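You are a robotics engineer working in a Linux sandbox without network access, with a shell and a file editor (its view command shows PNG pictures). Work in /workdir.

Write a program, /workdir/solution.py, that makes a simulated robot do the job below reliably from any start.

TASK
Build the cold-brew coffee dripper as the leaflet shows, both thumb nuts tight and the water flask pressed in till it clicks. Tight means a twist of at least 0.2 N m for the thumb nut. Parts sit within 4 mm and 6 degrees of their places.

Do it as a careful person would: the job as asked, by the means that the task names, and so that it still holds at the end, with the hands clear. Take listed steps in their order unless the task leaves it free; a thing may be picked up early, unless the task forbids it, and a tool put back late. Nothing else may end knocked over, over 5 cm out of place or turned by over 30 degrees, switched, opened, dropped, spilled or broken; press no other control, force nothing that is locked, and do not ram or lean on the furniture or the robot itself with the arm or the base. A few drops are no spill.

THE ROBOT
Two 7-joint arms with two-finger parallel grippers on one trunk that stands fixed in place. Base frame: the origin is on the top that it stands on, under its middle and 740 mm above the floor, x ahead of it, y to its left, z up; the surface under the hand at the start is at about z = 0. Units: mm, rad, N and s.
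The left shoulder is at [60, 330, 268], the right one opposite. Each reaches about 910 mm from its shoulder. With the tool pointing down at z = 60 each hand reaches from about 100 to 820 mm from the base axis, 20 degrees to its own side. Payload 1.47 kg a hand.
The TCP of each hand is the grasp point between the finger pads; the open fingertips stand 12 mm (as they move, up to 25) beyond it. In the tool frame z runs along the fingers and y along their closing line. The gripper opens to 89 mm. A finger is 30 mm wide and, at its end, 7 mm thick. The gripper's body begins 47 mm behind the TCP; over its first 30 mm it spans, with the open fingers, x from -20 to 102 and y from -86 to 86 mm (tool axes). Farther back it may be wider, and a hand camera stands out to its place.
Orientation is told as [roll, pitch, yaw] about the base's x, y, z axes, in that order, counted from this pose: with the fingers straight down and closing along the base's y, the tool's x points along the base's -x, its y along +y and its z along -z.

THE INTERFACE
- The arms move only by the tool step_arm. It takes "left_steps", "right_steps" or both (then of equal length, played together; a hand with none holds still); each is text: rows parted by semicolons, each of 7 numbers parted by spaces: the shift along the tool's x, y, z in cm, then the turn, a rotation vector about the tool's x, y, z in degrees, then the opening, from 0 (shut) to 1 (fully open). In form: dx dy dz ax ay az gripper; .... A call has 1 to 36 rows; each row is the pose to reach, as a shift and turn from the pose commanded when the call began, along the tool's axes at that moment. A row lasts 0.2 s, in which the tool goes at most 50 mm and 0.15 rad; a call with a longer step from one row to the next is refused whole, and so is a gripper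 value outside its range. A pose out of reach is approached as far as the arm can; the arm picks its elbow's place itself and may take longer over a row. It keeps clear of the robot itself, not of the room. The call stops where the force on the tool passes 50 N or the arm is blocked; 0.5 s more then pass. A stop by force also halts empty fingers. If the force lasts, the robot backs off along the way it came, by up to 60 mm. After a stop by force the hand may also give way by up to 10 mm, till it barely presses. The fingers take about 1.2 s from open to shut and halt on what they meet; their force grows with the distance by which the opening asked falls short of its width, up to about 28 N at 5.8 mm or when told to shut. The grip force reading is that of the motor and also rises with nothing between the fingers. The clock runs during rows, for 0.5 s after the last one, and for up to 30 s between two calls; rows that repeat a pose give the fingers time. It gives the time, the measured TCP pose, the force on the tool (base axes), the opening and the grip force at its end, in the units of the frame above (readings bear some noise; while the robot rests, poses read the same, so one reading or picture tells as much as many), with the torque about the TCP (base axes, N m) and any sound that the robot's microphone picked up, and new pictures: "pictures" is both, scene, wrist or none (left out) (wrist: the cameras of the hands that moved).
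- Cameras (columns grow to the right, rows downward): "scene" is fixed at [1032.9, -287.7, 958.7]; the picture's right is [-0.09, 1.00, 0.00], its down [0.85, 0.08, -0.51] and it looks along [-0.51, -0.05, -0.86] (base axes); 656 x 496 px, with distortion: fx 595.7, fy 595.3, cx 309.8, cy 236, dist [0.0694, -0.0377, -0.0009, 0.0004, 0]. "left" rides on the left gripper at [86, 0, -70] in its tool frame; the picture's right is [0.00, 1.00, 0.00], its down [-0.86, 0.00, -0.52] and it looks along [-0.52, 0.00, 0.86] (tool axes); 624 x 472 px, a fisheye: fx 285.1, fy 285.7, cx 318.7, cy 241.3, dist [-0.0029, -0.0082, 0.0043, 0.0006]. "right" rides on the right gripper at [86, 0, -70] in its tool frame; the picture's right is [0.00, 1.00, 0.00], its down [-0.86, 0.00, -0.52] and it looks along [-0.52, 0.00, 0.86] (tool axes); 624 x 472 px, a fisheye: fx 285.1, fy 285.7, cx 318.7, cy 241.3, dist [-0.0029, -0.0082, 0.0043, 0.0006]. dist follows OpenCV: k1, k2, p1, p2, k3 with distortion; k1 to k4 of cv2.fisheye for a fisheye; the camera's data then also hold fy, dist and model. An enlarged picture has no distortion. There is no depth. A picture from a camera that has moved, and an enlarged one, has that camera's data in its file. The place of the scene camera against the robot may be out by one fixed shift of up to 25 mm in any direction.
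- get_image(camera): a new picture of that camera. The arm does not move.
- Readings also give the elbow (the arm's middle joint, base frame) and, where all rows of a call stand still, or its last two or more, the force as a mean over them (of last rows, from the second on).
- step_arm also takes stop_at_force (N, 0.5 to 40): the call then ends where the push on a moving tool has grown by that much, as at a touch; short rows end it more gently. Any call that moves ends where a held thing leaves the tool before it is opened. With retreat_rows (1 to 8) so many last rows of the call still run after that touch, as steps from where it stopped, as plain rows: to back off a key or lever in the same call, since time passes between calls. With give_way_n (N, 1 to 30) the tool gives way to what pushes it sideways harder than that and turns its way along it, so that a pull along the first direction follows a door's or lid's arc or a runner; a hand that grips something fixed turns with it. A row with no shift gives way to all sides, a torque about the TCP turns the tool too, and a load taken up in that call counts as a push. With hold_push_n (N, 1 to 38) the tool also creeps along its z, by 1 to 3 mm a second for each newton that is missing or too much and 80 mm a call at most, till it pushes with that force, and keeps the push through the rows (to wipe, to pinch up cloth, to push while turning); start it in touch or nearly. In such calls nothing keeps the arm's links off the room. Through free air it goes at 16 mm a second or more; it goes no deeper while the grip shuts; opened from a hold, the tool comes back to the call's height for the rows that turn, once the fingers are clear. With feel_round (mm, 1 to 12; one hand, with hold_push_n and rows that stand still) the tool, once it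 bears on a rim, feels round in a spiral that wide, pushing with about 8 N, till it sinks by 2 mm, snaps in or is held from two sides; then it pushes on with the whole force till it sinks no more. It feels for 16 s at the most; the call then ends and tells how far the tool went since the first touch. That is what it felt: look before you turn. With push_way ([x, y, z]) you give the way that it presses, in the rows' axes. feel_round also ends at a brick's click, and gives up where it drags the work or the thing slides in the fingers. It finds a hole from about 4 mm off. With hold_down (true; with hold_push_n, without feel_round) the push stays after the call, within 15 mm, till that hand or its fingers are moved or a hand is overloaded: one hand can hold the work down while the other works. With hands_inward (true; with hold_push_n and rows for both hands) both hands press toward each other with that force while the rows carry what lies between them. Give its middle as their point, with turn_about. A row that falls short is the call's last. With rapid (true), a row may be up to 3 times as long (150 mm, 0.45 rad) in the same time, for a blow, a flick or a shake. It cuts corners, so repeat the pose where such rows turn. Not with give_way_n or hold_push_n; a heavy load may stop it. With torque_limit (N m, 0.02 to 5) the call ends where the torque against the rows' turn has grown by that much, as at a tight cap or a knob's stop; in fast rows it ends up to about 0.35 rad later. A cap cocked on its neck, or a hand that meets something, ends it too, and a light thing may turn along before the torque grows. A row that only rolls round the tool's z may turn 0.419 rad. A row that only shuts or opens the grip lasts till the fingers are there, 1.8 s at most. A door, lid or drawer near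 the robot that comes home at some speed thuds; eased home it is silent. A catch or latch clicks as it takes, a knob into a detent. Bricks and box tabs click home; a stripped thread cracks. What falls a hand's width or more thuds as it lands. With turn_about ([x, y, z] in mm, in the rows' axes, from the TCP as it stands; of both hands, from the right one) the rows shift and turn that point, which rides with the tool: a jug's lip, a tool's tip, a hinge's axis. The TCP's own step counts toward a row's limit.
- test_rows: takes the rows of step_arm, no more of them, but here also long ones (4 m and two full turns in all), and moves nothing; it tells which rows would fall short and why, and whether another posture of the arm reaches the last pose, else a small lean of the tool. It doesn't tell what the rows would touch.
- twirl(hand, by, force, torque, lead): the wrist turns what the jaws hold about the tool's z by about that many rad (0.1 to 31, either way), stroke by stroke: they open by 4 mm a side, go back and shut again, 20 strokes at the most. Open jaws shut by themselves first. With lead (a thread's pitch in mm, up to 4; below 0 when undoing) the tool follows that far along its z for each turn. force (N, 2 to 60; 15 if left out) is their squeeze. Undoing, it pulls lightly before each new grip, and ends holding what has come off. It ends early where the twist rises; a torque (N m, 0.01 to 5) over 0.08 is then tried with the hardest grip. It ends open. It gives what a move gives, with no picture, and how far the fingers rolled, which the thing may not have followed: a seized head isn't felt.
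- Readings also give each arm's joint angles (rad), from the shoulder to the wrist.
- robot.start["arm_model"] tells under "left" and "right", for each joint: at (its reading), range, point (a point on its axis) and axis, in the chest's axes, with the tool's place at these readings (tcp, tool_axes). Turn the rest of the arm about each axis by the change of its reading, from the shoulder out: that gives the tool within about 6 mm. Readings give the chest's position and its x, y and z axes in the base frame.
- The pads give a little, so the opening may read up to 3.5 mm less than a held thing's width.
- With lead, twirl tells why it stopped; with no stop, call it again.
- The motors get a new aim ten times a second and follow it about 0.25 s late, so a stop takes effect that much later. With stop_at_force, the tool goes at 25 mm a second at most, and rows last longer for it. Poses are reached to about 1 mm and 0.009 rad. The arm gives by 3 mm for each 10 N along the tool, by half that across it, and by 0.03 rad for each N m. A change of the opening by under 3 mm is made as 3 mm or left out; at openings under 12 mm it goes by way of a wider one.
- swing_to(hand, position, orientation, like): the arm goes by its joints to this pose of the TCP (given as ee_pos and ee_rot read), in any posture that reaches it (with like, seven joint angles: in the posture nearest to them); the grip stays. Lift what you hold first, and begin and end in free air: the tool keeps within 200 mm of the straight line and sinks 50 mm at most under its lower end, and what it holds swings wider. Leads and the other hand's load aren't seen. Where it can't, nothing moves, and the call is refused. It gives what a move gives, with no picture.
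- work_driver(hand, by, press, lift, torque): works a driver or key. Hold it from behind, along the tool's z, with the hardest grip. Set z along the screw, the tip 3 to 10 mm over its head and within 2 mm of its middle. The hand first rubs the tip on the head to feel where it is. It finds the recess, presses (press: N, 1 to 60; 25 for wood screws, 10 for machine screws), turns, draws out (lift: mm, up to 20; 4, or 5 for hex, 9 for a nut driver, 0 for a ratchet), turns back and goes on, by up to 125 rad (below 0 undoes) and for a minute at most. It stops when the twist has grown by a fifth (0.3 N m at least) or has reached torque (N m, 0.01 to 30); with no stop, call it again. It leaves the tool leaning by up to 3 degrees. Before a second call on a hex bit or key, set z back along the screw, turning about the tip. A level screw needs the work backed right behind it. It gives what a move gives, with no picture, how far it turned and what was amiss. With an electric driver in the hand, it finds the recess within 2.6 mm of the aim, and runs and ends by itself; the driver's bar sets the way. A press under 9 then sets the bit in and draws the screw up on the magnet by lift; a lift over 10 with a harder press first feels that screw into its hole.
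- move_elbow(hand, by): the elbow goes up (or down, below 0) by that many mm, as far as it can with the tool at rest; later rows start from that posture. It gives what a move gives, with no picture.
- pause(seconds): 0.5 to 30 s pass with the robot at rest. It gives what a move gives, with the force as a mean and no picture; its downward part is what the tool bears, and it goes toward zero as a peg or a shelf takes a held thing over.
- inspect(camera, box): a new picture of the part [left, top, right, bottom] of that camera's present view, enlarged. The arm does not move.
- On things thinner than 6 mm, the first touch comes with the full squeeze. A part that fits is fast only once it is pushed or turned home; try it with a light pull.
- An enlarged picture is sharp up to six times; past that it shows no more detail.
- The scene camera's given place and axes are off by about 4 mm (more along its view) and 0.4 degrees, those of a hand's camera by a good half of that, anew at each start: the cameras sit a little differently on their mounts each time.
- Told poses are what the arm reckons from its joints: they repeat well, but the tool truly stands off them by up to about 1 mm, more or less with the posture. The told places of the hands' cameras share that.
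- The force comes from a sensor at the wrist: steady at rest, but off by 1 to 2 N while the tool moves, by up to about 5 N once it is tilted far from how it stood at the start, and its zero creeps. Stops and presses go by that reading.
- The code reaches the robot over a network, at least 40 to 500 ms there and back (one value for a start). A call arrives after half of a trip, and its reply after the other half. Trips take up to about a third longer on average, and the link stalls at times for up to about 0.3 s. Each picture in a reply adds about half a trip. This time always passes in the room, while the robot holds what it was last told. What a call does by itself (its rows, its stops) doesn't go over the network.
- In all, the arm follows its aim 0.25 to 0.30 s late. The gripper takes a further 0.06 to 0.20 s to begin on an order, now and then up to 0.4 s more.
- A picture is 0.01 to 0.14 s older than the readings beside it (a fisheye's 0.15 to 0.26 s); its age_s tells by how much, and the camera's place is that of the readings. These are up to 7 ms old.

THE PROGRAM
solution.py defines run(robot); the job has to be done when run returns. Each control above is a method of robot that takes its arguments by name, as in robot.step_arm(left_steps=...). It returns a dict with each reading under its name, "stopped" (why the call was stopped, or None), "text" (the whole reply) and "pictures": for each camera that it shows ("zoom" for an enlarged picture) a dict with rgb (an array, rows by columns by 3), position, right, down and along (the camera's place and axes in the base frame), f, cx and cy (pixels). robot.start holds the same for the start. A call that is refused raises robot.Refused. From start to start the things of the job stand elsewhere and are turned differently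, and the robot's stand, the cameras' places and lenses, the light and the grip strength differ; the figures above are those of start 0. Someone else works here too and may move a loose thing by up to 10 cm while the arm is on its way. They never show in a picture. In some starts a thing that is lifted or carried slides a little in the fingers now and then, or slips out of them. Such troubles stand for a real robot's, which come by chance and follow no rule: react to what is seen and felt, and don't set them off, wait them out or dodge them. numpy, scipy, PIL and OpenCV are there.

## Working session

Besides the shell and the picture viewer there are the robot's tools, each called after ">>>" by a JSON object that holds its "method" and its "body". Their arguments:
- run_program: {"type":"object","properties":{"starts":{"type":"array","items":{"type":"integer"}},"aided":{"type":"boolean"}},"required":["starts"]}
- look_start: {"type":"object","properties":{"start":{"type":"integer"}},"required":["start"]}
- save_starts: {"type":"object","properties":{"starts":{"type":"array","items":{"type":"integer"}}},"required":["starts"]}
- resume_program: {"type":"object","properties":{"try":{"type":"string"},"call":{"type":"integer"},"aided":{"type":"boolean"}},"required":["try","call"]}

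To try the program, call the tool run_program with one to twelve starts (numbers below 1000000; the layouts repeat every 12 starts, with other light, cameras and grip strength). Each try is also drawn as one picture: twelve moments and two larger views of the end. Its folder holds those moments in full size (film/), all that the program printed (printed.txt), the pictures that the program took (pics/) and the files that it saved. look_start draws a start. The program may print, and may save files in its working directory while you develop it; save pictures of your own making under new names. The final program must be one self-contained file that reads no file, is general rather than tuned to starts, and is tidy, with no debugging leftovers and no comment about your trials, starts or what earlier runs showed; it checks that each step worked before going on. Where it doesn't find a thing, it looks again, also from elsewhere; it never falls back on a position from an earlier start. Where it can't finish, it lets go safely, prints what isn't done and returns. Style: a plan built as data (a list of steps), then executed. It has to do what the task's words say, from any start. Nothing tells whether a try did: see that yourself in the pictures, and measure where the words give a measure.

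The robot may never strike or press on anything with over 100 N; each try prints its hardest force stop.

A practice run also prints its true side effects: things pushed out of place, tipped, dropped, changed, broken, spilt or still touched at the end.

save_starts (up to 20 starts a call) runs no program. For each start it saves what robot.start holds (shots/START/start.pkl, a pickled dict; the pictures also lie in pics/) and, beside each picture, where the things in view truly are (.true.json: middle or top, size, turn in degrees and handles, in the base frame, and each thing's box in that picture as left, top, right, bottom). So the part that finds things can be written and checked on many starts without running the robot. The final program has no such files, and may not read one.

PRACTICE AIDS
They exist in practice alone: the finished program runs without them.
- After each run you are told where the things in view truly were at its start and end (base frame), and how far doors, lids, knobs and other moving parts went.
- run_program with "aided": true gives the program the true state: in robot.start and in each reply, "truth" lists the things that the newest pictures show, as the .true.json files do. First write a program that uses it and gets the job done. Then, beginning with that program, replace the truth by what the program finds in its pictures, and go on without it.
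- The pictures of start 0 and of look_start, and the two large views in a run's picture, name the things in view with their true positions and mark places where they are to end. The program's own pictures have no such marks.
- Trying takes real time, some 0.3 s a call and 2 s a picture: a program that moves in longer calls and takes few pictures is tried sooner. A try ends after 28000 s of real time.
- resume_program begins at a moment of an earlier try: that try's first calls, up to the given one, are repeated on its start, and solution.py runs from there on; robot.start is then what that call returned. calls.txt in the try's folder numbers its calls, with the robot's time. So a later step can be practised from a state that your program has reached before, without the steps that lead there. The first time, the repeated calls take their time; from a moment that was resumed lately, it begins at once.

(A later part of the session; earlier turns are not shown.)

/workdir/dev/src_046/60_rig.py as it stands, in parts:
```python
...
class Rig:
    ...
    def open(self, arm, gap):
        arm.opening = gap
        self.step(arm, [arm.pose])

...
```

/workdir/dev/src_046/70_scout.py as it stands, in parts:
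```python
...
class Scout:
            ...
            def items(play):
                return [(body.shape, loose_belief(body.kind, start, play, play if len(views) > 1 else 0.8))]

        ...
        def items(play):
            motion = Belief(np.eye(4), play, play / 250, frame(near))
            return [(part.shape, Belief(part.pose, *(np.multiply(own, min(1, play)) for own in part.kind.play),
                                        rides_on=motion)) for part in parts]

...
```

```bash
cd /workdir; sed -n 352,372p runs/047_start180/log.txt | cut -c1-150; cat > /tmp/st.py <<'EOF'
import glob,re,collections
C=collections.defaultdict(list); n=0
for f in sorted(glob.glob('/workdir/runs/*/log.txt')):
    r=f.split('/')[-2]
    if r<'029' or r[:3] in('039','040','041','042'): continue
    n+=1; step=None; cnt=collections.Counter()
    for l in open(f):
        if l.startswith('====='): step=l[6:].strip()
        if 'TIPPED' in l: cnt[step,'tipped']+=1
        if "'feel_round'" in l: cnt[step,'feel']+=1
    for k,v in cnt.items(): C[k].append((r[-3:],v))
print(n)
for k,v in sorted(C.items()): print(k,len(v),[x for x in v if x[1]>1 or k[1]=='tipped'])
EOF
python3 /tmp/st.py
```

```text
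  fit#84 track_held wide shelf | 0.92 p0.3 [-0. -0.  0.] [0. 0. 0.]
  fit#85 track_dripper plinth | 0.76 p0.5 [-0.3 -0.3 -0. ] [-0. -0. -0.]
   miss [ -0.41   0.05 -34.2 ] h 139.20 turn 0.64
   [383] t757 step_arm r {'right_steps': 7, 'stop_at_force': 5} -> [354.3, -268.0, 256.6] F[0.3, -0.2, -0.4] g73.3  
  fit#86 track_held wide shelf | 0.90 p0.3 [-0. -0.  0.] [ 0.  0. -0.]
  fit#87 track_dripper plinth | 0.79 p0.2 [ 0.1 -0.1  0. ] [-0. -0.  0.]
   miss [-0.42  0.19 -1.73] h 104.73 turn 0.64
   [386] t760 step_arm r {'right_steps': 1, 'stop_at_force': 5} -> [353.3, -267.9, 254.2] F[0.5, -0.1, 0.1] g73.3  
   [387] t762 step_arm r {'right_steps': 36, 'stop_at_force': 5} -> [354.1, -267.4, 252.9] F[0.4, -0.1, 0.8] g73.3 stopped in row 8 (right hand): the 
   stop at 100.93 [ 0.4 -0.1  0.8]
   [388] t780 step_arm r {'right_steps': 2, 'hold_push_n': 10, 'feel_round': 3} -> [357.3, -264.7, 252.8] F[-0.2, -0.2, 9.0] g73.3  ['the right tool w
   [389] t782 step_arm r {'right_steps': 36, 'stop_at_force': 5} -> [357.1, -264.9, 252.7] F[0.4, -0.2, 0.6] g73.3 stopped in row 6 (right hand): the 
  fit#88 track_held wide shelf | 0.92 p0.3 [-0.   0.1 -0. ] [0.  0.9 0.1]
   stop at 100.82 [ 0.4 -0.2  0.1]
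   [392] t801 step_arm r {'right_steps': 2, 'hold_push_n': 10, 'feel_round': 3} -> [359.2, -263.5, 252.8] F[-0.1, -0.6, 7.7] g73.3  ['the right tool w
   [393] t803 step_arm r {'right_steps': 36, 'stop_at_force': 5} -> [358.6, -263.8, 252.6] F[0.3, -0.4, 0.6] g73.3 stopped in row 6 (right hand): the 
  fit#89 track_held wide shelf | 0.92 p0.3 [-0. -0.  0.] [ 0.  -0.1 -0.1]
   stop at 100.92 [ 0.2 -0.4  0.2]
   [396] t807 step_arm r {'right_steps': 11, 'stop_at_force': 25} -> [357.7, -263.9, 306.5] F[0.4, -0.1, 0.0] g73.3  
   [397] t808 swing_to r {} -> [354.1, -267.7, 322.1] F[0.1, -0.2, -0.4] g73.3  
   [398] t810 step_arm r {'right_steps': 3} -> [314.8, -306.9, 321.5] F[0.3, -0.1, -0.5] g73.3  
88
('set in the carafe', 'feel') 27 [('t85', 2), ('t93', 2), ('101', 4), ('t93', 2)]
('set in the carafe', 'tipped') 3 [('t85', 1), ('t89', 1), ('101', 1)]
('set in the first nut', 'feel') 4 []
('set in the first nut', 'tipped') 1 [('t93', 1)]
('set in the first post', 'feel') 22 [('113', 2)]
('set in the lid', 'feel') 1 []
('set in the second post', 'feel') 29 [('138', 6), ('019', 2), ('160', 2), ('187', 2)]
('set in the valve', 'feel') 3 []
('set in the wide shelf', 'feel') 4 [('180', 9)]
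('set in the wide shelf', 'tipped') 1 [('180', 3)]
```

```bash
cd /workdir; sed -n 373,400p runs/047_start180/log.txt | cut -c1-190; grep -n "seated" runs/047_start180/log.txt | head -4; sed -n 236,247p runs/047_start180/log.txt | cut -c1-150; cd dev; python3 fv.py 047_start180 3 58 65 79 87 88 89
```

```text
  fit#90 track_held wide shelf | 0.91 p0.3 [0.  0.1 0. ] [-0.1 -0.1  0.1]
  fit#91 track_dripper plinth | 0.76 p1.2 [ 0.4  0.1 -0.1] [ 0.1  0.  -0. ]
   miss [ 39.41  38.65 -30.35] h 169.35 turn 0.42
   [401] t817 step_arm r {'right_steps': 13, 'stop_at_force': 5} -> [353.6, -267.7, 291.4] F[0.3, -0.4, -0.2] g73.3  
  fit#92 track_held wide shelf | 0.91 p0.3 [ 0.  -0.1  0. ] [ 0.  0. -0.]
  fit#93 track_dripper plinth | 0.75 p0.5 [-0.3 -0.2 -0.1] [-0.  0. -0.]
   miss [  0.12  -0.11 -34.78] h 139.78 turn 0.28
   [404] t821 step_arm r {'right_steps': 7, 'stop_at_force': 5} -> [354.2, -267.4, 256.4] F[0.3, -0.1, 0.1] g73.3  
  fit#94 track_held wide shelf | 0.90 p0.3 [-0.   0.1 -0. ] [0.  0.1 0. ]
  fit#95 track_dripper plinth | 0.78 p0.2 [ 0.1  0.1 -0.1] [ 0. -0. -0.]
   miss [-0.57 -0.64 -1.93] h 104.93 turn 0.22
   [407] t824 step_arm r {'right_steps': 1, 'stop_at_force': 5} -> [353.4, -268.7, 255.2] F[0.4, 0.0, 0.1] g73.3  
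   [408] t826 step_arm r {'right_steps': 36, 'stop_at_force': 5} -> [353.6, -268.4, 252.6] F[0.4, -0.2, 0.9] g73.3 stopped in row 8 (right hand): the force on the tool changed by as much as 
   stop at 100.93 [ 0.4 -0.2  0.9]
   [409] t844 step_arm r {'right_steps': 2, 'hold_push_n': 10, 'feel_round': 3} -> [353.3, -266.4, 252.6] F[0.4, -0.5, 7.4] g73.3  ['the right tool went since the first touch: [-1.4, 1.9, -0
   [410] t846 step_arm r {'right_steps': 36, 'stop_at_force': 5} -> [352.4, -266.2, 251.8] F[0.5, -0.1, -0.2] g73.3 stopped in row 5 (right hand): the force on the tool changed by as much as
  fit#96 track_held wide shelf | 0.90 p0.3 [0.  0.  0.1] [ 0.2 -0.   0. ]
   stop at 100.69 [ 0.4  0.  -0.2]
   [413] t860 step_arm r {'right_steps': 2, 'hold_push_n': 10, 'feel_round': 3} -> [351.4, -267.1, 172.0] F[0.4, -0.2, -0.2] g73.3  
   [414] t864 step_arm r {'right_steps': 16, 'stop_at_force': 5} -> [352.5, -266.7, 152.6] F[0.5, 0.0, 0.5] g73.3 stopped in row 14 (right hand): the force on the tool changed by as much as 
  fit#97 track_held wide shelf | 0.91 p0.3 [-0.  -0.1 -0.1] [-0.3 -0.1 -0.1]
   stop at 0.99 [ 0.6 -0.2  0.5]
   [417] t867 step_arm r {'right_steps': 1} -> [351.5, -266.9, 152.7] F[0.5, -0.2, 0.2] g88.9  
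   [418] t871 step_arm r {'right_steps': 9, 'stop_at_force': 8} -> [348.7, -258.0, 242.4] F[0.4, -0.1, 0.4] g88.9  
  fit#98 track_dripper plinth | 0.84 p3 [0.4 0.9 0.8] [-0.4  0.3  0.1]
  fit#99 track wide shelf | 0.89 p1.2 [ 0.9  0.7 -0.1] [ 0.3 -0.   0.3]
   seated? [-2.4   0.11  0.2 ] 0.27
===== set in the grounds glass
145:   seated? [-1.54 -1.1   1.15] 0.46
180:   seated? [-0.01  0.63  0.64] 0.17
214:   seated? [ 0.13 -0.46  0.84] 0.05
228:   seated? [ 1.05  0.95 -0.16] 0.07
   [271] t526 step_arm r {'right_steps': 9, 'stop_at_force': 6} -> [508.4, -396.2, 36.8] F[0.3, 0.5, 0.1] g88.9  
   [272] t528 step_arm r {'right_steps': 1} -> [508.4, -396.5, 36.8] F[0.1, 0.1, 0.3] g73.3  
   [273] t531 step_arm r {'right_steps': 5, 'stop_at_force': 15} -> [508.1, -396.5, 86.3] F[0.3, 0.4, -0.5] g73.3  
  fit#50 track_held wide shelf | 0.94 p0.3 [-0.1 -0.3 -0. ] [-0.2 -0.1 -0. ]
   [276] t534 swing_to r {} -> [529.0, -418.6, 118.1] F[0.6, 0.5, -0.4] g73.3  
   [277] t535 swing_to r {} -> [519.9, -434.8, 151.5] F[0.5, 0.2, -0.3] g73.3  
   [278] t537 swing_to r {} -> [516.8, -437.5, 214.4] F[0.4, 0.1, -0.1] g73.3  
   [279] t538 swing_to r {} -> [510.4, -419.6, 299.2] F[0.7, 0.5, -0.4] g73.3  
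   [280] t539 swing_to r {} -> [489.1, -378.8, 391.6] F[0.8, 0.4, -0.2] g73.3  
   [281] t541 swing_to r {} -> [422.7, -340.7, 353.9] F[0.2, 0.7, -0.3] g73.7  
   [282] t542 swing_to r {} -> [353.4, -268.7, 327.6] F[0.4, 0.1, -0.2] g73.7  
   [283] t544 step_arm r {'right_steps': 3} -> [314.1, -307.9, 327.5] F[0.5, 0.2, -0.1] g73.7  
```

View /workdir/pics/m.png

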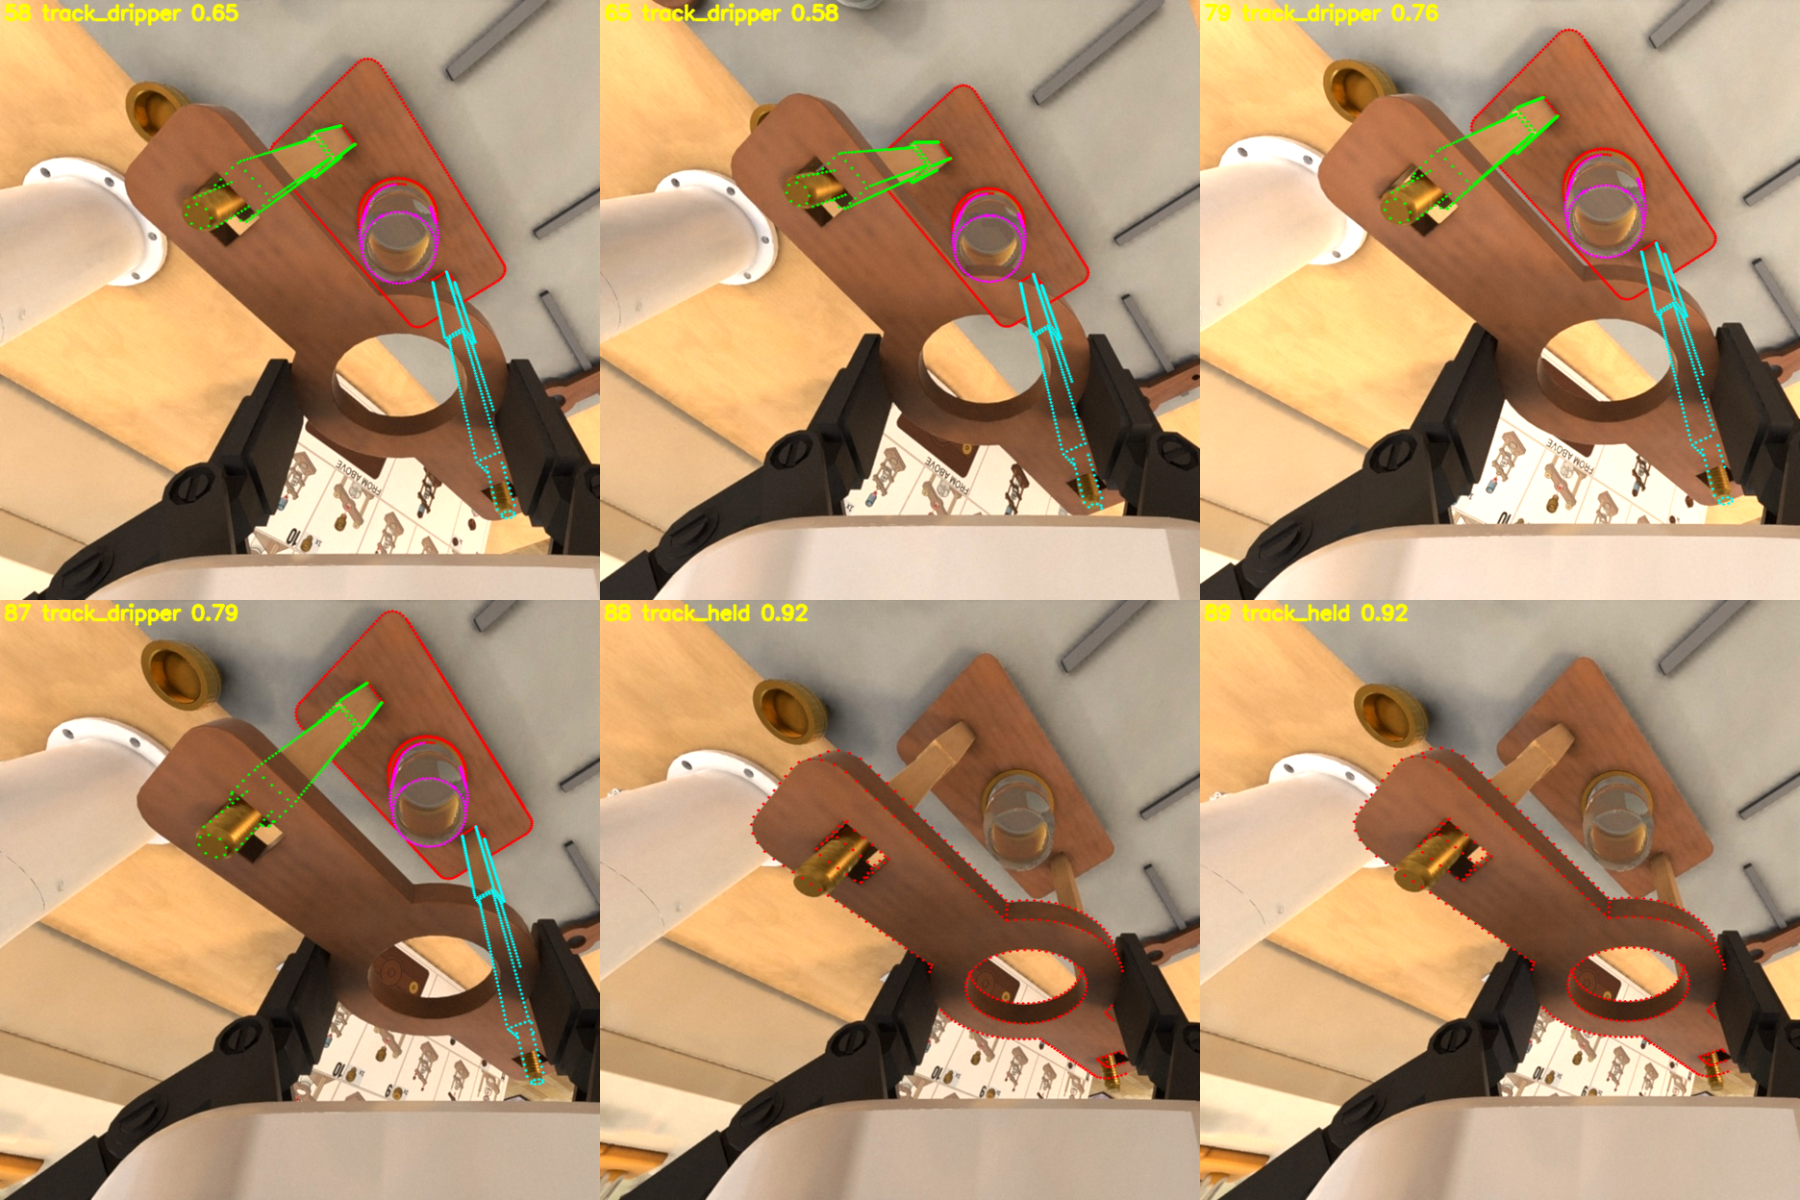

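```bash
cd /workdir; cmp solution.py dev/final_046.py && echo "final build in place"; grep -c -E "LOG|DEV|pickle|truth" solution.py
```

```text
final build in place
0
```

>>> {"method": "run_program", "body": {"starts": [191,192,193,194,195,196,197,198,199,200,201,202]}}

```text
start 191: the program ran to its end; ended at 4196 s after 2024 calls; force stops 0; side effects: none; picture: runs/048_start191/film.png
truly, at the start (base frame, mm): stepped post middle [438.0, -184.0, 27.0], turned 56.0 degrees; stepped post middle [484.0, -138.0, 27.0], turned 56.0 degrees; small carafe middle [105.0, -212.0, 45.0], turned 21.0 degrees; wide shelf middle [509.0, -396.0, 24.0], turned -135.0 degrees; grounds glass middle [279.0, -110.0, 46.0], turned -125.0 degrees; drip sieve middle [368.0, 11.0, 31.0], turned 165.0 degrees; narrow shelf middle [587.0, -474.0, 24.0], turned -135.0 degrees; drip valve middle [135.0, 67.0, 17.0], turned 49.0 degrees; flask lid middle [79.0, -106.0, 26.0], turned -17.0 degrees; thumb nut middle [693.0, -492.0, 8.0], turned -125.0 degrees; thumb nut middle [619.0, -567.0, 8.0], turned -145.0 degrees; water flask middle [191.0, -309.0, 32.0], turned -149.0 degrees; dripper plinth middle [354.0, -269.0, 30.0], turned 135.0 degrees; dripper leaflet middle [349.0, -678.0, 133.0], turned 147.0 degrees; dripper parts board middle [396.0, -226.0, 20.0], turned 135.0 degrees
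truly, at the end (base frame, mm): stepped post middle [301.0, -216.0, 142.0], turned -135.0 degrees; stepped post middle [407.0, -321.0, 142.0], turned -135.0 degrees; small carafe middle [353.0, -268.0, 84.0], turned 10.0 degrees; wide shelf middle [432.0, -217.0, 24.0], turned 130.0 degrees; grounds glass middle [389.0, -63.0, 46.0], turned 172.0 degrees; drip sieve middle [368.0, 11.0, 31.0], turned 165.0 degrees; narrow shelf middle [587.0, -474.0, 24.0], turned -135.0 degrees; drip valve middle [135.0, 67.0, 17.0], turned 49.0 degrees; flask lid middle [79.0, -106.0, 26.0], turned -17.0 degrees; thumb nut middle [693.0, -492.0, 8.0], turned -125.0 degrees; thumb nut middle [619.0, -567.0, 8.0], turned -145.0 degrees; water flask middle [191.0, -309.0, 32.0], turned -149.0 degrees; filter jug middle [-10.0, -915.0, 235.0], turned -135.0 degrees; dripper leaflet middle [349.0, -678.0, 133.0], turned 147.0 degrees
set in the wide shelf: the wide shelf slipped out of the fingers
set in the wide shelf: the wide shelf can't be gripped where it seems to be
set in the wide shelf: the grounds glass didn't stay where it was put
set in the wide shelf: the wide shelf can't be gripped where it seems to be
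set in the wide shelf: the grounds glass didn't stay where it was put
set in the wide shelf: the wide shelf can't be gripped where it seems to be
set in the wide shelf: the grounds glass didn't stay where it was put
set in the wide shelf: the grounds glass slipped out of the fingers
set in the wide shelf: the wide shelf can't be gripped where it seems to be
set in the wide shelf: the grounds glass didn't stay where it was put
set in the wide shelf: the grounds glass slipped out of the fingers
set in the wide shelf: the wide shelf can't be gripped where it seems to be
set in the wide shelf: the grounds glass slipped out of the fingers
set in the wide shelf: the wide shelf can't be gripped where it seems to be
set in the wide shelf: the grounds glass didn't stay where it was put
set in the wide shelf: the wide shelf can't be gripped where it seems to be
set in the wide shelf: the grounds glass didn't stay where it was put
set in the wide shelf: the wide shelf can't be gripped where it seems to be
set in the wide shelf: the grounds glass didn't stay where it was put
set in the wide shelf: the wide shelf can't be gripped where it seems to be
Not done: set in the wide shelf; set in the grounds glass; set in the sieve; set in the narrow shelf; set in the first nut; tighten the first nut; set in the second nut; tighten the second nut; make sure that the first nut is still tight; set in the valve; set in the flask; press the flask in; set in the lid

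start 192: the program ran to its end; ended at 1448 s after 733 calls; force stops 0; side effects: none; picture: runs/048_start192/film.png
truly, at the start (base frame, mm): stepped post middle [438.0, -184.0, 27.0], turned 51.0 degrees; stepped post middle [484.0, -138.0, 27.0], turned 51.0 degrees; small carafe middle [196.0, -309.0, 44.0], turned 161.0 degrees; wide shelf middle [509.0, -396.0, 24.0], turned -135.0 degrees; grounds glass middle [225.0, -95.0, 46.0], turned 175.0 degrees; drip sieve middle [378.0, 0.0, 31.0], turned -56.0 degrees; narrow shelf middle [587.0, -474.0, 24.0], turned -135.0 degrees; drip valve middle [170.0, -218.0, 34.0], turned -98.0 degrees; flask lid middle [77.0, -112.0, 26.0], turned 14.0 degrees; thumb nut middle [709.0, -375.0, 19.0], turned -100.0 degrees; thumb nut middle [697.0, -250.0, 8.0], turned 62.0 degrees; water flask middle [200.0, 69.0, 40.0], turned -165.0 degrees; dripper leaflet middle [377.0, -683.0, 133.0], turned 137.0 degrees; dripper parts board middle [396.0, -226.0, 20.0], turned 135.0 degrees; dripper plinth middle [354.0, -269.0, 30.0], turned 135.0 degrees
truly, at the end (base frame, mm): stepped post middle [301.0, -216.0, 142.0], turned -136.0 degrees; stepped post middle [407.0, -321.0, 142.0], turned -136.0 degrees; small carafe middle [354.0, -267.0, 84.0], turned -123.0 degrees; wide shelf middle [354.0, -269.0, 146.0], turned 135.0 degrees; grounds glass middle [355.0, -268.0, 164.0], turned 130.0 degrees; drip sieve middle [355.0, -267.0, 194.0], turned -85.0 degrees; narrow shelf middle [354.0, -268.0, 246.0], turned -45.0 degrees; drip valve middle [354.0, -268.0, 246.0], turned -126.0 degrees; flask lid middle [355.0, -268.0, 348.0], turned -60.0 degrees; thumb nut middle [407.0, -321.0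, 259.0], turned -120.0 degrees; thumb nut middle [301.0, -216.0, 259.0], turned 67.0 degrees; water flask middle [354.0, -268.0, 298.0], turned 4.0 degrees; filter jug middle [-10.0, -915.0, 235.0], turned -135.0 degrees; dripper leaflet middle [377.0, -683.0, 133.0], turned 137.0 degrees
set in the valve: the valve isn't where it was
set in the valve: the valve isn't where it was
The dripper is built.

start 193: the program ran to its end; ended at 1300 s after 669 calls; force stops 0; side effects: none; picture: runs/048_start193/film.png
truly, at the start (base frame, mm): stepped post middle [438.0, -184.0, 27.0], turned 51.0 degrees; stepped post middle [484.0, -138.0, 27.0], turned 51.0 degrees; small carafe middle [127.0, -230.0, 45.0], turned -125.0 degrees; wide shelf middle [509.0, -396.0, 24.0], turned -135.0 degrees; grounds glass middle [262.0, -85.0, 46.0], turned 135.0 degrees; drip sieve middle [185.0, -153.0, 31.0], turned -174.0 degrees; narrow shelf middle [587.0, -474.0, 24.0], turned -135.0 degrees; drip valve middle [246.0, 11.0, 34.0], turned -59.0 degrees; flask lid middle [113.0, -85.0, 26.0], turned 135.0 degrees; thumb nut middle [450.0, -20.0, 8.0], turned 45.0 degrees; thumb nut middle [629.0, -232.0, 19.0], turned 2.0 degrees; water flask middle [328.0, -30.0, 40.0], turned 175.0 degrees; dripper leaflet middle [402.0, -713.0, 133.0], turned 140.0 degrees; dripper parts board middle [396.0, -226.0, 20.0], turned 135.0 degrees; dripper plinth middle [354.0, -269.0, 30.0], turned 135.0 degrees
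truly, at the end (base frame, mm): stepped post middle [407.0, -321.0, 142.0], turned -137.0 degrees; stepped post middle [301.0, -216.0, 142.0], turned -136.0 degrees; small carafe middle [352.0, -269.0, 84.0], turned -168.0 degrees; wide shelf middle [354.0, -268.0, 146.0], turned 135.0 degrees; grounds glass middle [354.0, -269.0, 164.0], turned 106.0 degrees; drip sieve middle [356.0, -268.0, 194.0], turned -158.0 degrees; narrow shelf middle [354.0, -268.0, 246.0], turned -45.0 degrees; drip valve middle [354.0, -268.0, 246.0], turned -89.0 degrees; flask lid middle [355.0, -267.0, 348.0], turned 75.0 degrees; thumb nut middle [406.0, -321.0, 259.0], turned 38.0 degrees; thumb nut middle [301.0, -216.0, 259.0], turned -7.0 degrees; water flask middle [354.0, -268.0, 298.0], turned 41.0 degrees; water filter funnel middle [-28.0, -933.0, 339.0], turned -135.0 degrees; filter jug middle [-10.0, -915.0, 235.0], turned -135.0 degrees; dripper leaflet middle [402.0, -713.0, 133.0], turned 140.0 degrees
The dripper is built.

start 194: the program ran to its end; ended at 1436 s after 665 calls; force stops 0; side effects: none; picture: runs/048_start194/film.png
truly, at the start (base frame, mm): stepped post middle [438.0, -184.0, 27.0], turned 52.0 degrees; stepped post middle [484.0, -138.0, 27.0], turned 52.0 degrees; small carafe middle [83.0, -130.0, 50.0], turned 120.0 degrees; wide shelf middle [509.0, -396.0, 24.0], turned -135.0 degrees; grounds glass middle [203.0, 93.0, 46.0], turned 11.0 degrees; drip sieve middle [456.0, -25.0, 27.0], turned -176.0 degrees; narrow shelf middle [587.0, -474.0, 24.0], turned -135.0 degrees; drip valve middle [356.0, 86.0, 17.0], turned 23.0 degrees; flask lid middle [149.0, -45.0, 26.0], turned 82.0 degrees; thumb nut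 middle [371.0, -424.0, 19.0], turned -159.0 degrees; thumb nut middle [718.0, -283.0, 8.0], turned -159.0 degrees; water flask middle [178.0, -292.0, 32.0], turned -112.0 degrees; dripper leaflet middle [388.0, -686.0, 133.0], turned 137.0 degrees; dripper parts board middle [396.0, -226.0, 20.0], turned 135.0 degrees; dripper plinth middle [354.0, -269.0, 30.0], turned 135.0 degrees
truly, at the end (base frame, mm): stepped post middle [301.0, -216.0, 142.0], turned -136.0 degrees; stepped post middle [407.0, -321.0, 142.0], turned -137.0 degrees; small carafe middle [354.0, -268.0, 84.0], turned 164.0 degrees; wide shelf middle [354.0, -268.0, 146.0], turned 135.0 degrees; grounds glass middle [354.0, -269.0, 164.0], turned -65.0 degrees; drip sieve middle [356.0, -268.0, 194.0], turned 157.0 degrees; narrow shelf middle [354.0, -268.0, 246.0], turned -45.0 degrees; drip valve middle [355.0, -269.0, 246.0], turned -170.0 degrees; flask lid middle [356.0, -269.0, 348.0], turned 33.0 degrees; thumb nut middle [301.0, -216.0, 259.0], turned -140.0 degrees; thumb nut middle [407.0, -321.0, 259.0], turned -168.0 degrees; water flask middle [355.0, -269.0, 298.0], turned -14.0 degrees; filter jug middle [-10.0, -915.0, 235.0], turned -135.0 degrees; dripper leaflet middle [388.0, -686.0, 133.0], turned 137.0 degrees
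The dripper is built.

start 195: the program ran to its end; ended at 1668 s after 826 calls; force stops 0; side effects: none; picture: runs/048_start195/film.png
truly, at the start (base frame, mm): stepped post middle [438.0, -184.0, 27.0], turned 53.0 degrees; stepped post middle [484.0, -138.0, 27.0], turned 53.0 degrees; small carafe middle [165.0, -144.0, 50.0], turned -52.0 degrees; wide shelf middle [509.0, -396.0, 24.0], turned -135.0 degrees; grounds glass middle [334.0, -28.0, 46.0], turned 79.0 degrees; drip sieve middle [403.0, 32.0, 26.0], turned 128.0 degrees; narrow shelf middle [587.0, -474.0, 24.0], turned -135.0 degrees; drip valve middle [91.0, -181.0, 23.0], turned -117.0 degrees; flask lid middle [185.0, 123.0, 20.0], turned -166.0 degrees; thumb nut middle [704.0, -268.0, 8.0], turned 178.0 degrees; thumb nut middle [516.0, -89.0, 11.0], turned 130.0 degrees; water flask middle [208.0, -67.0, 40.0], turned 134.0 degrees; dripper leaflet middle [376.0, -657.0, 133.0], turned 135.0 degrees; dripper plinth middle [354.0, -269.0, 30.0], turned 135.0 degrees; dripper parts board middle [396.0, -226.0, 20.0], turned 135.0 degrees
truly, at the end (base frame, mm): stepped post middle [301.0, -216.0, 142.0], turned -137.0 degrees; stepped post middle [407.0, -322.0, 142.0], turned -138.0 degrees; small carafe middle [354.0, -269.0, 84.0], turned -97.0 degrees; wide shelf middle [354.0, -269.0, 146.0], turned 135.0 degrees; grounds glass middle [353.0, -269.0, 164.0], turned 20.0 degrees; drip sieve middle [353.0, -271.0, 194.0], turned 97.0 degrees; narrow shelf middle [354.0, -269.0, 246.0], turned 135.0 degrees; drip valve middle [355.0, -269.0, 246.0], turned -86.0 degrees; flask lid middle [355.0, -270.0, 348.0], turned 133.0 degrees; thumb nut middle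 [407.0, -322.0, 259.0], turned -119.0 degrees; thumb nut middle [301.0, -216.0, 259.0], turned 120.0 degrees; water flask middle [355.0, -269.0, 298.0], turned 76.0 degrees; filter jug middle [-10.0, -915.0, 235.0], turned -135.0 degrees; dripper leaflet middle [376.0, -657.0, 133.0], turned 135.0 degrees
set in the narrow shelf: the narrow shelf slipped out of the fingers
set in the first nut: the thumb nut slipped out of the fingers
set in the lid: the lid slipped out of the fingers
The dripper is built.

start 196: the program ran to its end; ended at 1211 s after 621 calls; force stops 0; side effects: none; picture: runs/048_start196/film.png
truly, at the start (base frame, mm): stepped post middle [438.0, -184.0, 27.0], turned 57.0 degrees; stepped post middle [484.0, -138.0, 27.0], turned 57.0 degrees; small carafe middle [116.0, -227.0, 44.0], turned -127.0 degrees; wide shelf middle [509.0, -396.0, 24.0], turned -135.0 degrees; grounds glass middle [274.0, -109.0, 46.0], turned -136.0 degrees; drip sieve middle [368.0, 2.0, 31.0], turned -92.0 degrees; narrow shelf middle [587.0, -474.0, 24.0], turned -135.0 degrees; drip valve middle [177.0, 117.0, 23.0], turned 128.0 degrees; flask lid middle [113.0, -85.0, 26.0], turned 135.0 degrees; thumb nut middle [708.0, -371.0, 19.0], turned -97.0 degrees; thumb nut middle [714.0, -457.0, 8.0], turned 50.0 degrees; water flask middle [197.0, -146.0, 40.0], turned -146.0 degrees; dripper leaflet middle [404.0, -712.0, 133.0], turned 123.0 degrees; dripper plinth middle [354.0, -269.0, 30.0], turned 135.0 degrees; dripper parts board middle [396.0, -226.0, 20.0], turned 135.0 degrees
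truly, at the end (base frame, mm): stepped post middle [407.0, -322.0, 142.0], turned -138.0 degrees; stepped post middle [301.0, -216.0, 142.0], turned -137.0 degrees; small carafe middle [355.0, -268.0, 84.0], turned -157.0 degrees; wide shelf middle [354.0, -269.0, 146.0], turned -45.0 degrees; grounds glass middle [354.0, -269.0, 164.0], turned -166.0 degrees; drip sieve middle [354.0, -269.0, 194.0], turned -123.0 degrees; narrow shelf middle [354.0, -268.0, 246.0], turned -45.0 degrees; drip valve middle [354.0, -268.0, 246.0], turned 83.0 degrees; flask lid middle [354.0, -267.0, 348.0], turned 75.0 degrees; thumb nut middle [407.0, -322.0, 259.0], turned -96.0 degrees; thumb nut middle [301.0, -216.0, 259.0], turned 70.0 degrees; water flask middle [354.0, -268.0, 298.0], turned 69.0 degrees; water filter funnel middle [-28.0, -933.0, 339.0], turned -135.0 degrees; filter jug middle [-10.0, -915.0, 235.0], turned -135.0 degrees; dripper leaflet middle [404.0, -712.0, 133.0], turned 123.0 degrees
The dripper is built.

start 197: the program ran to its end; ended at 1545 s after 750 calls; force stops 0; side effects: none; picture: runs/048_start197/film.png
truly, at the start (base frame, mm): stepped post middle [438.0, -184.0, 27.0], turned 48.0 degrees; stepped post middle [484.0, -138.0, 27.0], turned 48.0 degrees; small carafe middle [190.0, -343.0, 28.0], turned -36.0 degrees; wide shelf middle [509.0, -396.0, 24.0], turned -135.0 degrees; grounds glass middle [284.0, -90.0, 46.0], turned 23.0 degrees; drip sieve middle [160.0, 96.0, 25.0], turned -120.0 degrees; narrow shelf middle [587.0, -474.0, 24.0], turned -135.0 degrees; drip valve middle [204.0, 48.0, 28.0], turned 110.0 degrees; flask lid middle [88.0, -186.0, 21.0], turned -43.0 degrees; thumb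 nut middle [474.0, -68.0, 19.0], turned 70.0 degrees; thumb nut middle [343.0, -407.0, 19.0], turned -152.0 degrees; water flask middle [134.0, 13.0, 40.0], turned 144.0 degrees; dripper plinth middle [354.0, -269.0, 30.0], turned 135.0 degrees; dripper leaflet middle [355.0, -697.0, 133.0], turned 121.0 degrees; dripper parts board middle [396.0, -226.0, 20.0], turned 135.0 degrees
truly, at the end (base frame, mm): stepped post middle [301.0, -216.0, 142.0], turned -136.0 degrees; stepped post middle [407.0, -322.0, 142.0], turned -136.0 degrees; small carafe middle [353.0, -267.0, 84.0], turned 9.0 degrees; wide shelf middle [354.0, -268.0, 146.0], turned 135.0 degrees; grounds glass middle [354.0, -268.0, 164.0], turned -22.0 degrees; drip sieve middle [354.0, -268.0, 194.0], turned -60.0 degrees; narrow shelf middle [354.0, -268.0, 246.0], turned -45.0 degrees; drip valve middle [355.0, -268.0, 246.0], turned 169.0 degrees; flask lid middle [355.0, -267.0, 348.0], turned 1.0 degrees; thumb nut middle [301.0, -216.0, 259.0], turned 44.0 degrees; thumb nut middle [407.0, -322.0, 259.0], turned -144.0 degrees; water flask middle [355.0, -268.0, 298.0], turned 113.0 degrees; water filter funnel middle [-28.0, -933.0, 339.0], turned -135.0 degrees; filter jug middle [-10.0, -915.0, 235.0], turned -135.0 degrees; dripper leaflet middle [355.0, -697.0, 133.0], turned 121.0 degrees
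set in the valve: the valve slipped out of the fingers
The dripper is built.

start 198: the program ran to its end; ended at 1740 s after 770 calls; force stops 0; side effects: none; picture: runs/048_start198/film.png
truly, at the start (base frame, mm): stepped post middle [438.0, -184.0, 27.0], turned 48.0 degrees; stepped post middle [484.0, -138.0, 27.0], turned 48.0 degrees; small carafe middle [365.0, -20.0, 50.0], turned 44.0 degrees; wide shelf middle [509.0, -396.0, 24.0], turned -135.0 degrees; grounds glass middle [246.0, -96.0, 46.0], turned -102.0 degrees; drip sieve middle [211.0, 93.0, 31.0], turned -66.0 degrees; narrow shelf middle [587.0, -474.0, 24.0], turned -135.0 degrees; drip valve middle [120.0, -72.0, 34.0], turned -10.0 degrees; flask lid middle [71.0, -160.0, 22.0], turned -39.0 degrees; thumb nut middle [646.0, -245.0, 19.0], turned -39.0 degrees; thumb nut middle [712.0, -287.0, 12.0], turned 155.0 degrees; water flask middle [167.0, -241.0, 40.0], turned -116.0 degrees; dripper plinth middle [354.0, -269.0, 30.0], turned 135.0 degrees; dripper parts board middle [396.0, -226.0, 20.0], turned 135.0 degrees; dripper leaflet middle [440.0, -704.0, 133.0], turned 137.0 degrees
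truly, at the end (base frame, mm): stepped post middle [407.0, -322.0, 142.0], turned -137.0 degrees; stepped post middle [301.0, -216.0, 142.0], turned -137.0 degrees; small carafe middle [354.0, -269.0, 84.0], turned 105.0 degrees; wide shelf middle [354.0, -269.0, 146.0], turned 135.0 degrees; grounds glass middle [355.0, -269.0, 164.0], turned -140.0 degrees; drip sieve middle [356.0, -267.0, 194.0], turned -127.0 degrees; narrow shelf middle [355.0, -268.0, 246.0], turned -45.0 degrees; drip valve middle [355.0, -269.0, 246.0], turned -99.0 degrees; flask lid middle [356.0, -269.0, 348.0], turned 7.0 degrees; thumb nut middle [301.0, -216.0, 259.0], turned -49.0 degrees; thumb nut middle [407.0, -322.0, 259.0], turned -80.0 degrees; water flask middle [355.0, -269.0, 298.0], turned 95.0 degrees; water filter funnel middle [-28.0, -933.0, 339.0], turned -135.0 degrees; filter jug middle [-10.0, -915.0, 235.0], turned -135.0 degrees
set in the grounds glass: the grounds glass slipped out of the fingers
The dripper is built.

start 199: the program ran to its end; ended at 1216 s after 639 calls; force stops 0; side effects: none; picture: runs/048_start199/film.png
truly, at the start (base frame, mm): stepped post middle [438.0, -184.0, 27.0], turned 50.0 degrees; stepped post middle [484.0, -138.0, 27.0], turned 50.0 degrees; small carafe middle [208.0, -191.0, 50.0], turned 4.0 degrees; wide shelf middle [509.0, -396.0, 24.0], turned -135.0 degrees; grounds glass middle [262.0, -49.0, 46.0], turned 153.0 degrees; drip sieve middle [126.0, -122.0, 31.0], turned -61.0 degrees; narrow shelf middle [587.0, -474.0, 24.0], turned -135.0 degrees; drip valve middle [173.0, 101.0, 23.0], turned -108.0 degrees; flask lid middle [98.0, -206.0, 17.0], turned 50.0 degrees; thumb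 nut middle [586.0, -156.0, 8.0], turned -168.0 degrees; thumb nut middle [627.0, -201.0, 11.0], turned 152.0 degrees; water flask middle [123.0, 7.0, 40.0], turned -89.0 degrees; dripper leaflet middle [392.0, -665.0, 133.0], turned 137.0 degrees; dripper parts board middle [396.0, -226.0, 20.0], turned 135.0 degrees; dripper plinth middle [354.0, -269.0, 30.0], turned 135.0 degrees
truly, at the end (base frame, mm): stepped post middle [407.0, -322.0, 142.0], turned -138.0 degrees; stepped post middle [301.0, -216.0, 142.0], turned -137.0 degrees; small carafe middle [354.0, -268.0, 84.0], turned -41.0 degrees; wide shelf middle [354.0, -269.0, 146.0], turned 135.0 degrees; grounds glass middle [355.0, -269.0, 164.0], turned 108.0 degrees; drip sieve middle [356.0, -268.0, 194.0], turned -46.0 degrees; narrow shelf middle [354.0, -268.0, 246.0], turned -45.0 degrees; drip valve middle [355.0, -268.0, 246.0], turned -2.0 degrees; flask lid middle [355.0, -268.0, 348.0], turned 95.0 degrees; thumb nut middle [407.0, -322.0, 259.0], turned -164.0 degrees; thumb nut middle [301.0, -216.0, 259.0], turned 140.0 degrees; water flask middle [355.0, -268.0, 298.0], turned 134.0 degrees; filter jug middle [-10.0, -915.0, 235.0], turned -135.0 degrees; dripper leaflet middle [392.0, -665.0, 133.0], turned 137.0 degrees
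set in the flask: the flask has moved
The dripper is built.

start 200: the program ran to its end; ended at 1333 s after 616 calls; force stops 0; side effects: none; picture: runs/048_start200/film.png
truly, at the start (base frame, mm): stepped post middle [438.0, -184.0, 27.0], turned 53.0 degrees; stepped post middle [484.0, -138.0, 27.0], turned 53.0 degrees; small carafe middle [178.0, -286.0, 45.0], turned -22.0 degrees; wide shelf middle [509.0, -396.0, 24.0], turned -135.0 degrees; grounds glass middle [234.0, -169.0, 46.0], turned 165.0 degrees; drip sieve middle [130.0, 48.0, 27.0], turned 14.0 degrees; narrow shelf middle [587.0, -474.0, 24.0], turned -135.0 degrees; drip valve middle [83.0, -175.0, 23.0], turned 176.0 degrees; flask lid middle [212.0, 96.0, 26.0], turned 147.0 degrees; thumb nut middle [507.0, -81.0, 11.0], turned 122.0 degrees; thumb nut middle [767.0, -332.0, 8.0], turned 25.0 degrees; water flask middle [250.0, 9.0, 40.0], turned -169.0 degrees; dripper leaflet middle [368.0, -650.0, 133.0], turned 144.0 degrees; dripper parts board middle [396.0, -226.0, 20.0], turned 135.0 degrees; dripper plinth middle [354.0, -269.0, 30.0], turned 135.0 degrees
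truly, at the end (base frame, mm): stepped post middle [301.0, -216.0, 142.0], turned -136.0 degrees; stepped post middle [407.0, -321.0, 142.0], turned -137.0 degrees; small carafe middle [355.0, -268.0, 84.0], turned 55.0 degrees; wide shelf middle [354.0, -268.0, 146.0], turned 135.0 degrees; grounds glass middle [354.0, -269.0, 164.0], turned 148.0 degrees; drip sieve middle [356.0, -268.0, 194.0], turned 55.0 degrees; narrow shelf middle [354.0, -268.0, 246.0], turned -45.0 degrees; drip valve middle [354.0, -268.0, 246.0], turned -139.0 degrees; flask lid middle [354.0, -267.0, 348.0], turned 98.0 degrees; thumb nut middle [407.0, -321.0, 259.0], turned 84.0 degrees; thumb nut middle [301.0, -216.0, 259.0], turned 30.0 degrees; water flask middle [354.0, -268.0, 298.0], turned 65.0 degrees; filter jug middle [-10.0, -915.0, 235.0], turned -135.0 degrees; dripper leaflet middle [368.0, -650.0, 133.0], turned 144.0 degrees
The dripper is built.

start 201: the program ran to its end; ended at 1596 s after 751 calls; force stops 0; side effects: none; picture: runs/048_start201/film.png
truly, at the start (base frame, mm): stepped post middle [438.0, -184.0, 27.0], turned 55.0 degrees; stepped post middle [484.0, -138.0, 27.0], turned 55.0 degrees; small carafe middle [137.0, -255.0, 42.0], turned -99.0 degrees; wide shelf middle [509.0, -396.0, 24.0], turned -135.0 degrees; grounds glass middle [157.0, 156.0, 28.0], turned 46.0 degrees; drip sieve middle [340.0, 29.0, 31.0], turned 12.0 degrees; narrow shelf middle [587.0, -474.0, 24.0], turned -135.0 degrees; drip valve middle [255.0, 9.0, 34.0], turned -139.0 degrees; flask lid middle [78.0, -183.0, 20.0], turned -169.0 degrees; thumb nut middle [774.0, -427.0, 8.0], turned 11.0 degrees; thumb nut middle [607.0,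 -149.0, 8.0], turned 83.0 degrees; water flask middle [306.0, -76.0, 40.0], turned -53.0 degrees; dripper parts board middle [396.0, -226.0, 20.0], turned 135.0 degrees; dripper plinth middle [354.0, -269.0, 30.0], turned 135.0 degrees
truly, at the end (base frame, mm): stepped post middle [407.0, -322.0, 142.0], turned -138.0 degrees; stepped post middle [301.0, -216.0, 142.0], turned -137.0 degrees; small carafe middle [354.0, -268.0, 84.0], turned -100.0 degrees; wide shelf middle [354.0, -269.0, 146.0], turned 135.0 degrees; grounds glass middle [354.0, -270.0, 164.0], turned -134.0 degrees; drip sieve middle [355.0, -269.0, 194.0], turned -34.0 degrees; narrow shelf middle [354.0, -268.0, 246.0], turned -45.0 degrees; drip valve middle [355.0, -268.0, 246.0], turned -138.0 degrees; flask lid middle [354.0, -268.0, 348.0], turned -154.0 degrees; thumb nut middle [301.0, -215.0, 259.0], turned 25.0 degrees; thumb nut middle [407.0, -322.0, 259.0], turned 175.0 degrees; water flask middle [355.0, -268.0, 298.0], turned 81.0 degrees; water filter funnel middle [-28.0, -933.0, 339.0], turned -135.0 degrees; dripper leaflet middle [348.0, -666.0, 133.0], turned 140.0 degrees; filter jug middle [-10.0, -915.0, 235.0], turned -135.0 degrees
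The dripper is built.

start 202: the program ran to its end; ended at 1568 s after 711 calls; force stops 0; side effects: none; picture: runs/048_start202/film.png
truly, at the start (base frame, mm): stepped post middle [438.0, -184.0, 27.0], turned 58.0 degrees; stepped post middle [484.0, -138.0, 27.0], turned 58.0 degrees; small carafe middle [210.0, -170.0, 50.0], turned -126.0 degrees; wide shelf middle [509.0, -396.0, 24.0], turned -135.0 degrees; grounds glass middle [331.0, 0.0, 46.0], turned -36.0 degrees; drip sieve middle [172.0, 92.0, 27.0], turned -72.0 degrees; narrow shelf middle [587.0, -474.0, 24.0], turned -135.0 degrees; drip valve middle [330.0, 96.0, 23.0], turned -34.0 degrees; flask lid middle [163.0, -252.0, 22.0], turned 40.0 degrees; thumb nut middle [673.0, -348.0, 19.0], turned -8.0 degrees; thumb nut middle [722.0, -411.0, 19.0], turned 24.0 degrees; water flask middle [117.0, -101.0, 40.0], turned 134.0 degrees; dripper leaflet middle [343.0, -680.0, 133.0], turned 135.0 degrees; dripper plinth middle [354.0, -269.0, 30.0], turned 135.0 degrees; dripper parts board middle [396.0, -226.0, 20.0], turned 135.0 degrees
truly, at the end (base frame, mm): stepped post middle [407.0, -322.0, 142.0], turned -138.0 degrees; stepped post middle [301.0, -216.0, 142.0], turned -137.0 degrees; small carafe middle [354.0, -268.0, 84.0], turned -160.0 degrees; wide shelf middle [354.0, -269.0, 146.0], turned 135.0 degrees; grounds glass middle [354.0, -269.0, 164.0], turned -49.0 degrees; drip sieve middle [355.0, -268.0, 194.0], turned 19.0 degrees; narrow shelf middle [354.0, -268.0, 246.0], turned -45.0 degrees; drip valve middle [355.0, -267.0, 246.0], turned 40.0 degrees; flask lid middle [354.0, -267.0, 348.0], turned 114.0 degrees; thumb nut middle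 [301.0, -216.0, 259.0], turned -5.0 degrees; thumb nut middle [407.0, -322.0, 259.0], turned 28.0 degrees; water flask middle [355.0, -267.0, 298.0], turned 121.0 degrees; dripper leaflet middle [343.0, -680.0, 133.0], turned 135.0 degrees; filter jug middle [-10.0, -915.0, 235.0], turned -135.0 degrees
set in the grounds glass: the grounds glass slipped out of the fingers
The dripper is built.
```

```bash
cd /workdir
cmp solution.py dev/final_046.py && echo "final in place"; ls runs/048_start191/film; awk '$2>520 && $2<800 {printf "%s:%s:%s ", $1,$2,substr($4,1,4)} END{print ""}' runs/048_start191/calls.txt | cut -c1-2500
```

```text
final in place
00_0s.png
01_66s.png
02_144s.png
03_432s.png
04_740s.png
05_1021s.png
06_1396s.png
07_1936s.png
08_2519s.png
09_3104s.png
10_3642s.png
11_4196s.png
264:521.9:step 265:524.0:swin 266:526.1:swin 267:527.4:paus 268:527.6:insp 269:529.6:step 270:530.9:paus 271:531.2:insp 272:534.0:step 273:536.7:step 274:539.5:step 275:540.8:paus 276:541.0:insp 277:542.9:swin 278:545.2:swin 279:547.8:swin 280:549.1:paus 281:549.3:get_ 282:556.1:step 283:557.4:paus 284:557.7:insp 285:559.2:step 286:560.5:paus 287:560.8:insp 288:562.1:step 289:565.1:step 290:566.7:step 291:569.9:step 292:571.1:paus 293:571.4:insp 294:573.5:step 295:575.9:swin 296:578.0:swin 297:579.6:swin 298:581.3:swin 299:583.3:swin 300:584.6:paus 301:584.9:insp 302:587.1:swin 303:589.0:swin 304:591.9:swin 305:593.2:paus 306:593.5:insp 307:600.4:swin 308:602.2:swin 309:604.0:swin 310:605.3:paus 311:605.5:insp 312:607.5:step 313:608.8:paus 314:609.1:insp 315:611.9:step 316:614.0:step 317:616.9:step 318:618.1:paus 319:618.4:insp 320:620.2:swin 321:621.6:swin 322:622.9:swin 323:624.2:swin 324:625.5:swin 325:626.9:swin 326:628.7:swin 327:630.9:step 328:633.0:step 329:635.1:swin 330:637.1:swin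 331:639.0:swin 332:640.9:swin 333:642.2:paus 334:642.5:insp 335:644.3:swin 336:646.0:swin 337:647.5:swin 338:649.1:swin 339:650.6:swin 340:652.2:swin 341:653.8:swin 342:655.2:swin 343:656.5:paus 344:656.8:insp 345:661.0:swin 346:662.3:paus 347:662.5:get_ 348:664.8:swin 349:666.5:swin 350:668.2:swin 351:669.5:paus 352:669.8:get_ 353:671.5:swin 354:673.1:swin 355:674.6:swin 356:676.2:swin 357:677.7:swin 358:679.2:swin 359:680.8:swin 360:682.3:swin 361:683.6:paus 362:683.9:get_ 363:685.9:swin 364:688.5:swin 365:689.8:paus 366:690.1:get_ 367:693.5:swin 368:695.0:swin 369:696.2:paus 370:696.5:insp 371:699.8:swin 372:702.8:swin 373:704.1:paus 374:704.3:insp 375:735.9:step 376:738.6:swin 377:739.8:paus 378:740.1:insp 379:742.1:step 380:743.4:paus 381:743.6:insp 382:746.4:step 383:748.8:step 384:751.6:step 385:752.9:paus 386:753.1:insp 387:755.8:swin 388:757.0:paus 389:757.3:insp 390:760.0:step 391:763.2:step 392:764.8:step 393:768.0:step 394:769.3:paus 395:769.6:insp 396:780.9:swin 397:782.2:paus 398:782.4:insp 399:784.5:step 400:785.8:paus 401:786.1:insp 402:788.9:step 403:791.2:step 404:794.2:step 405:795.4:paus 406:795.7:insp 407:797.3:swin 408:798.5:paus 409:798.8:insp 
```

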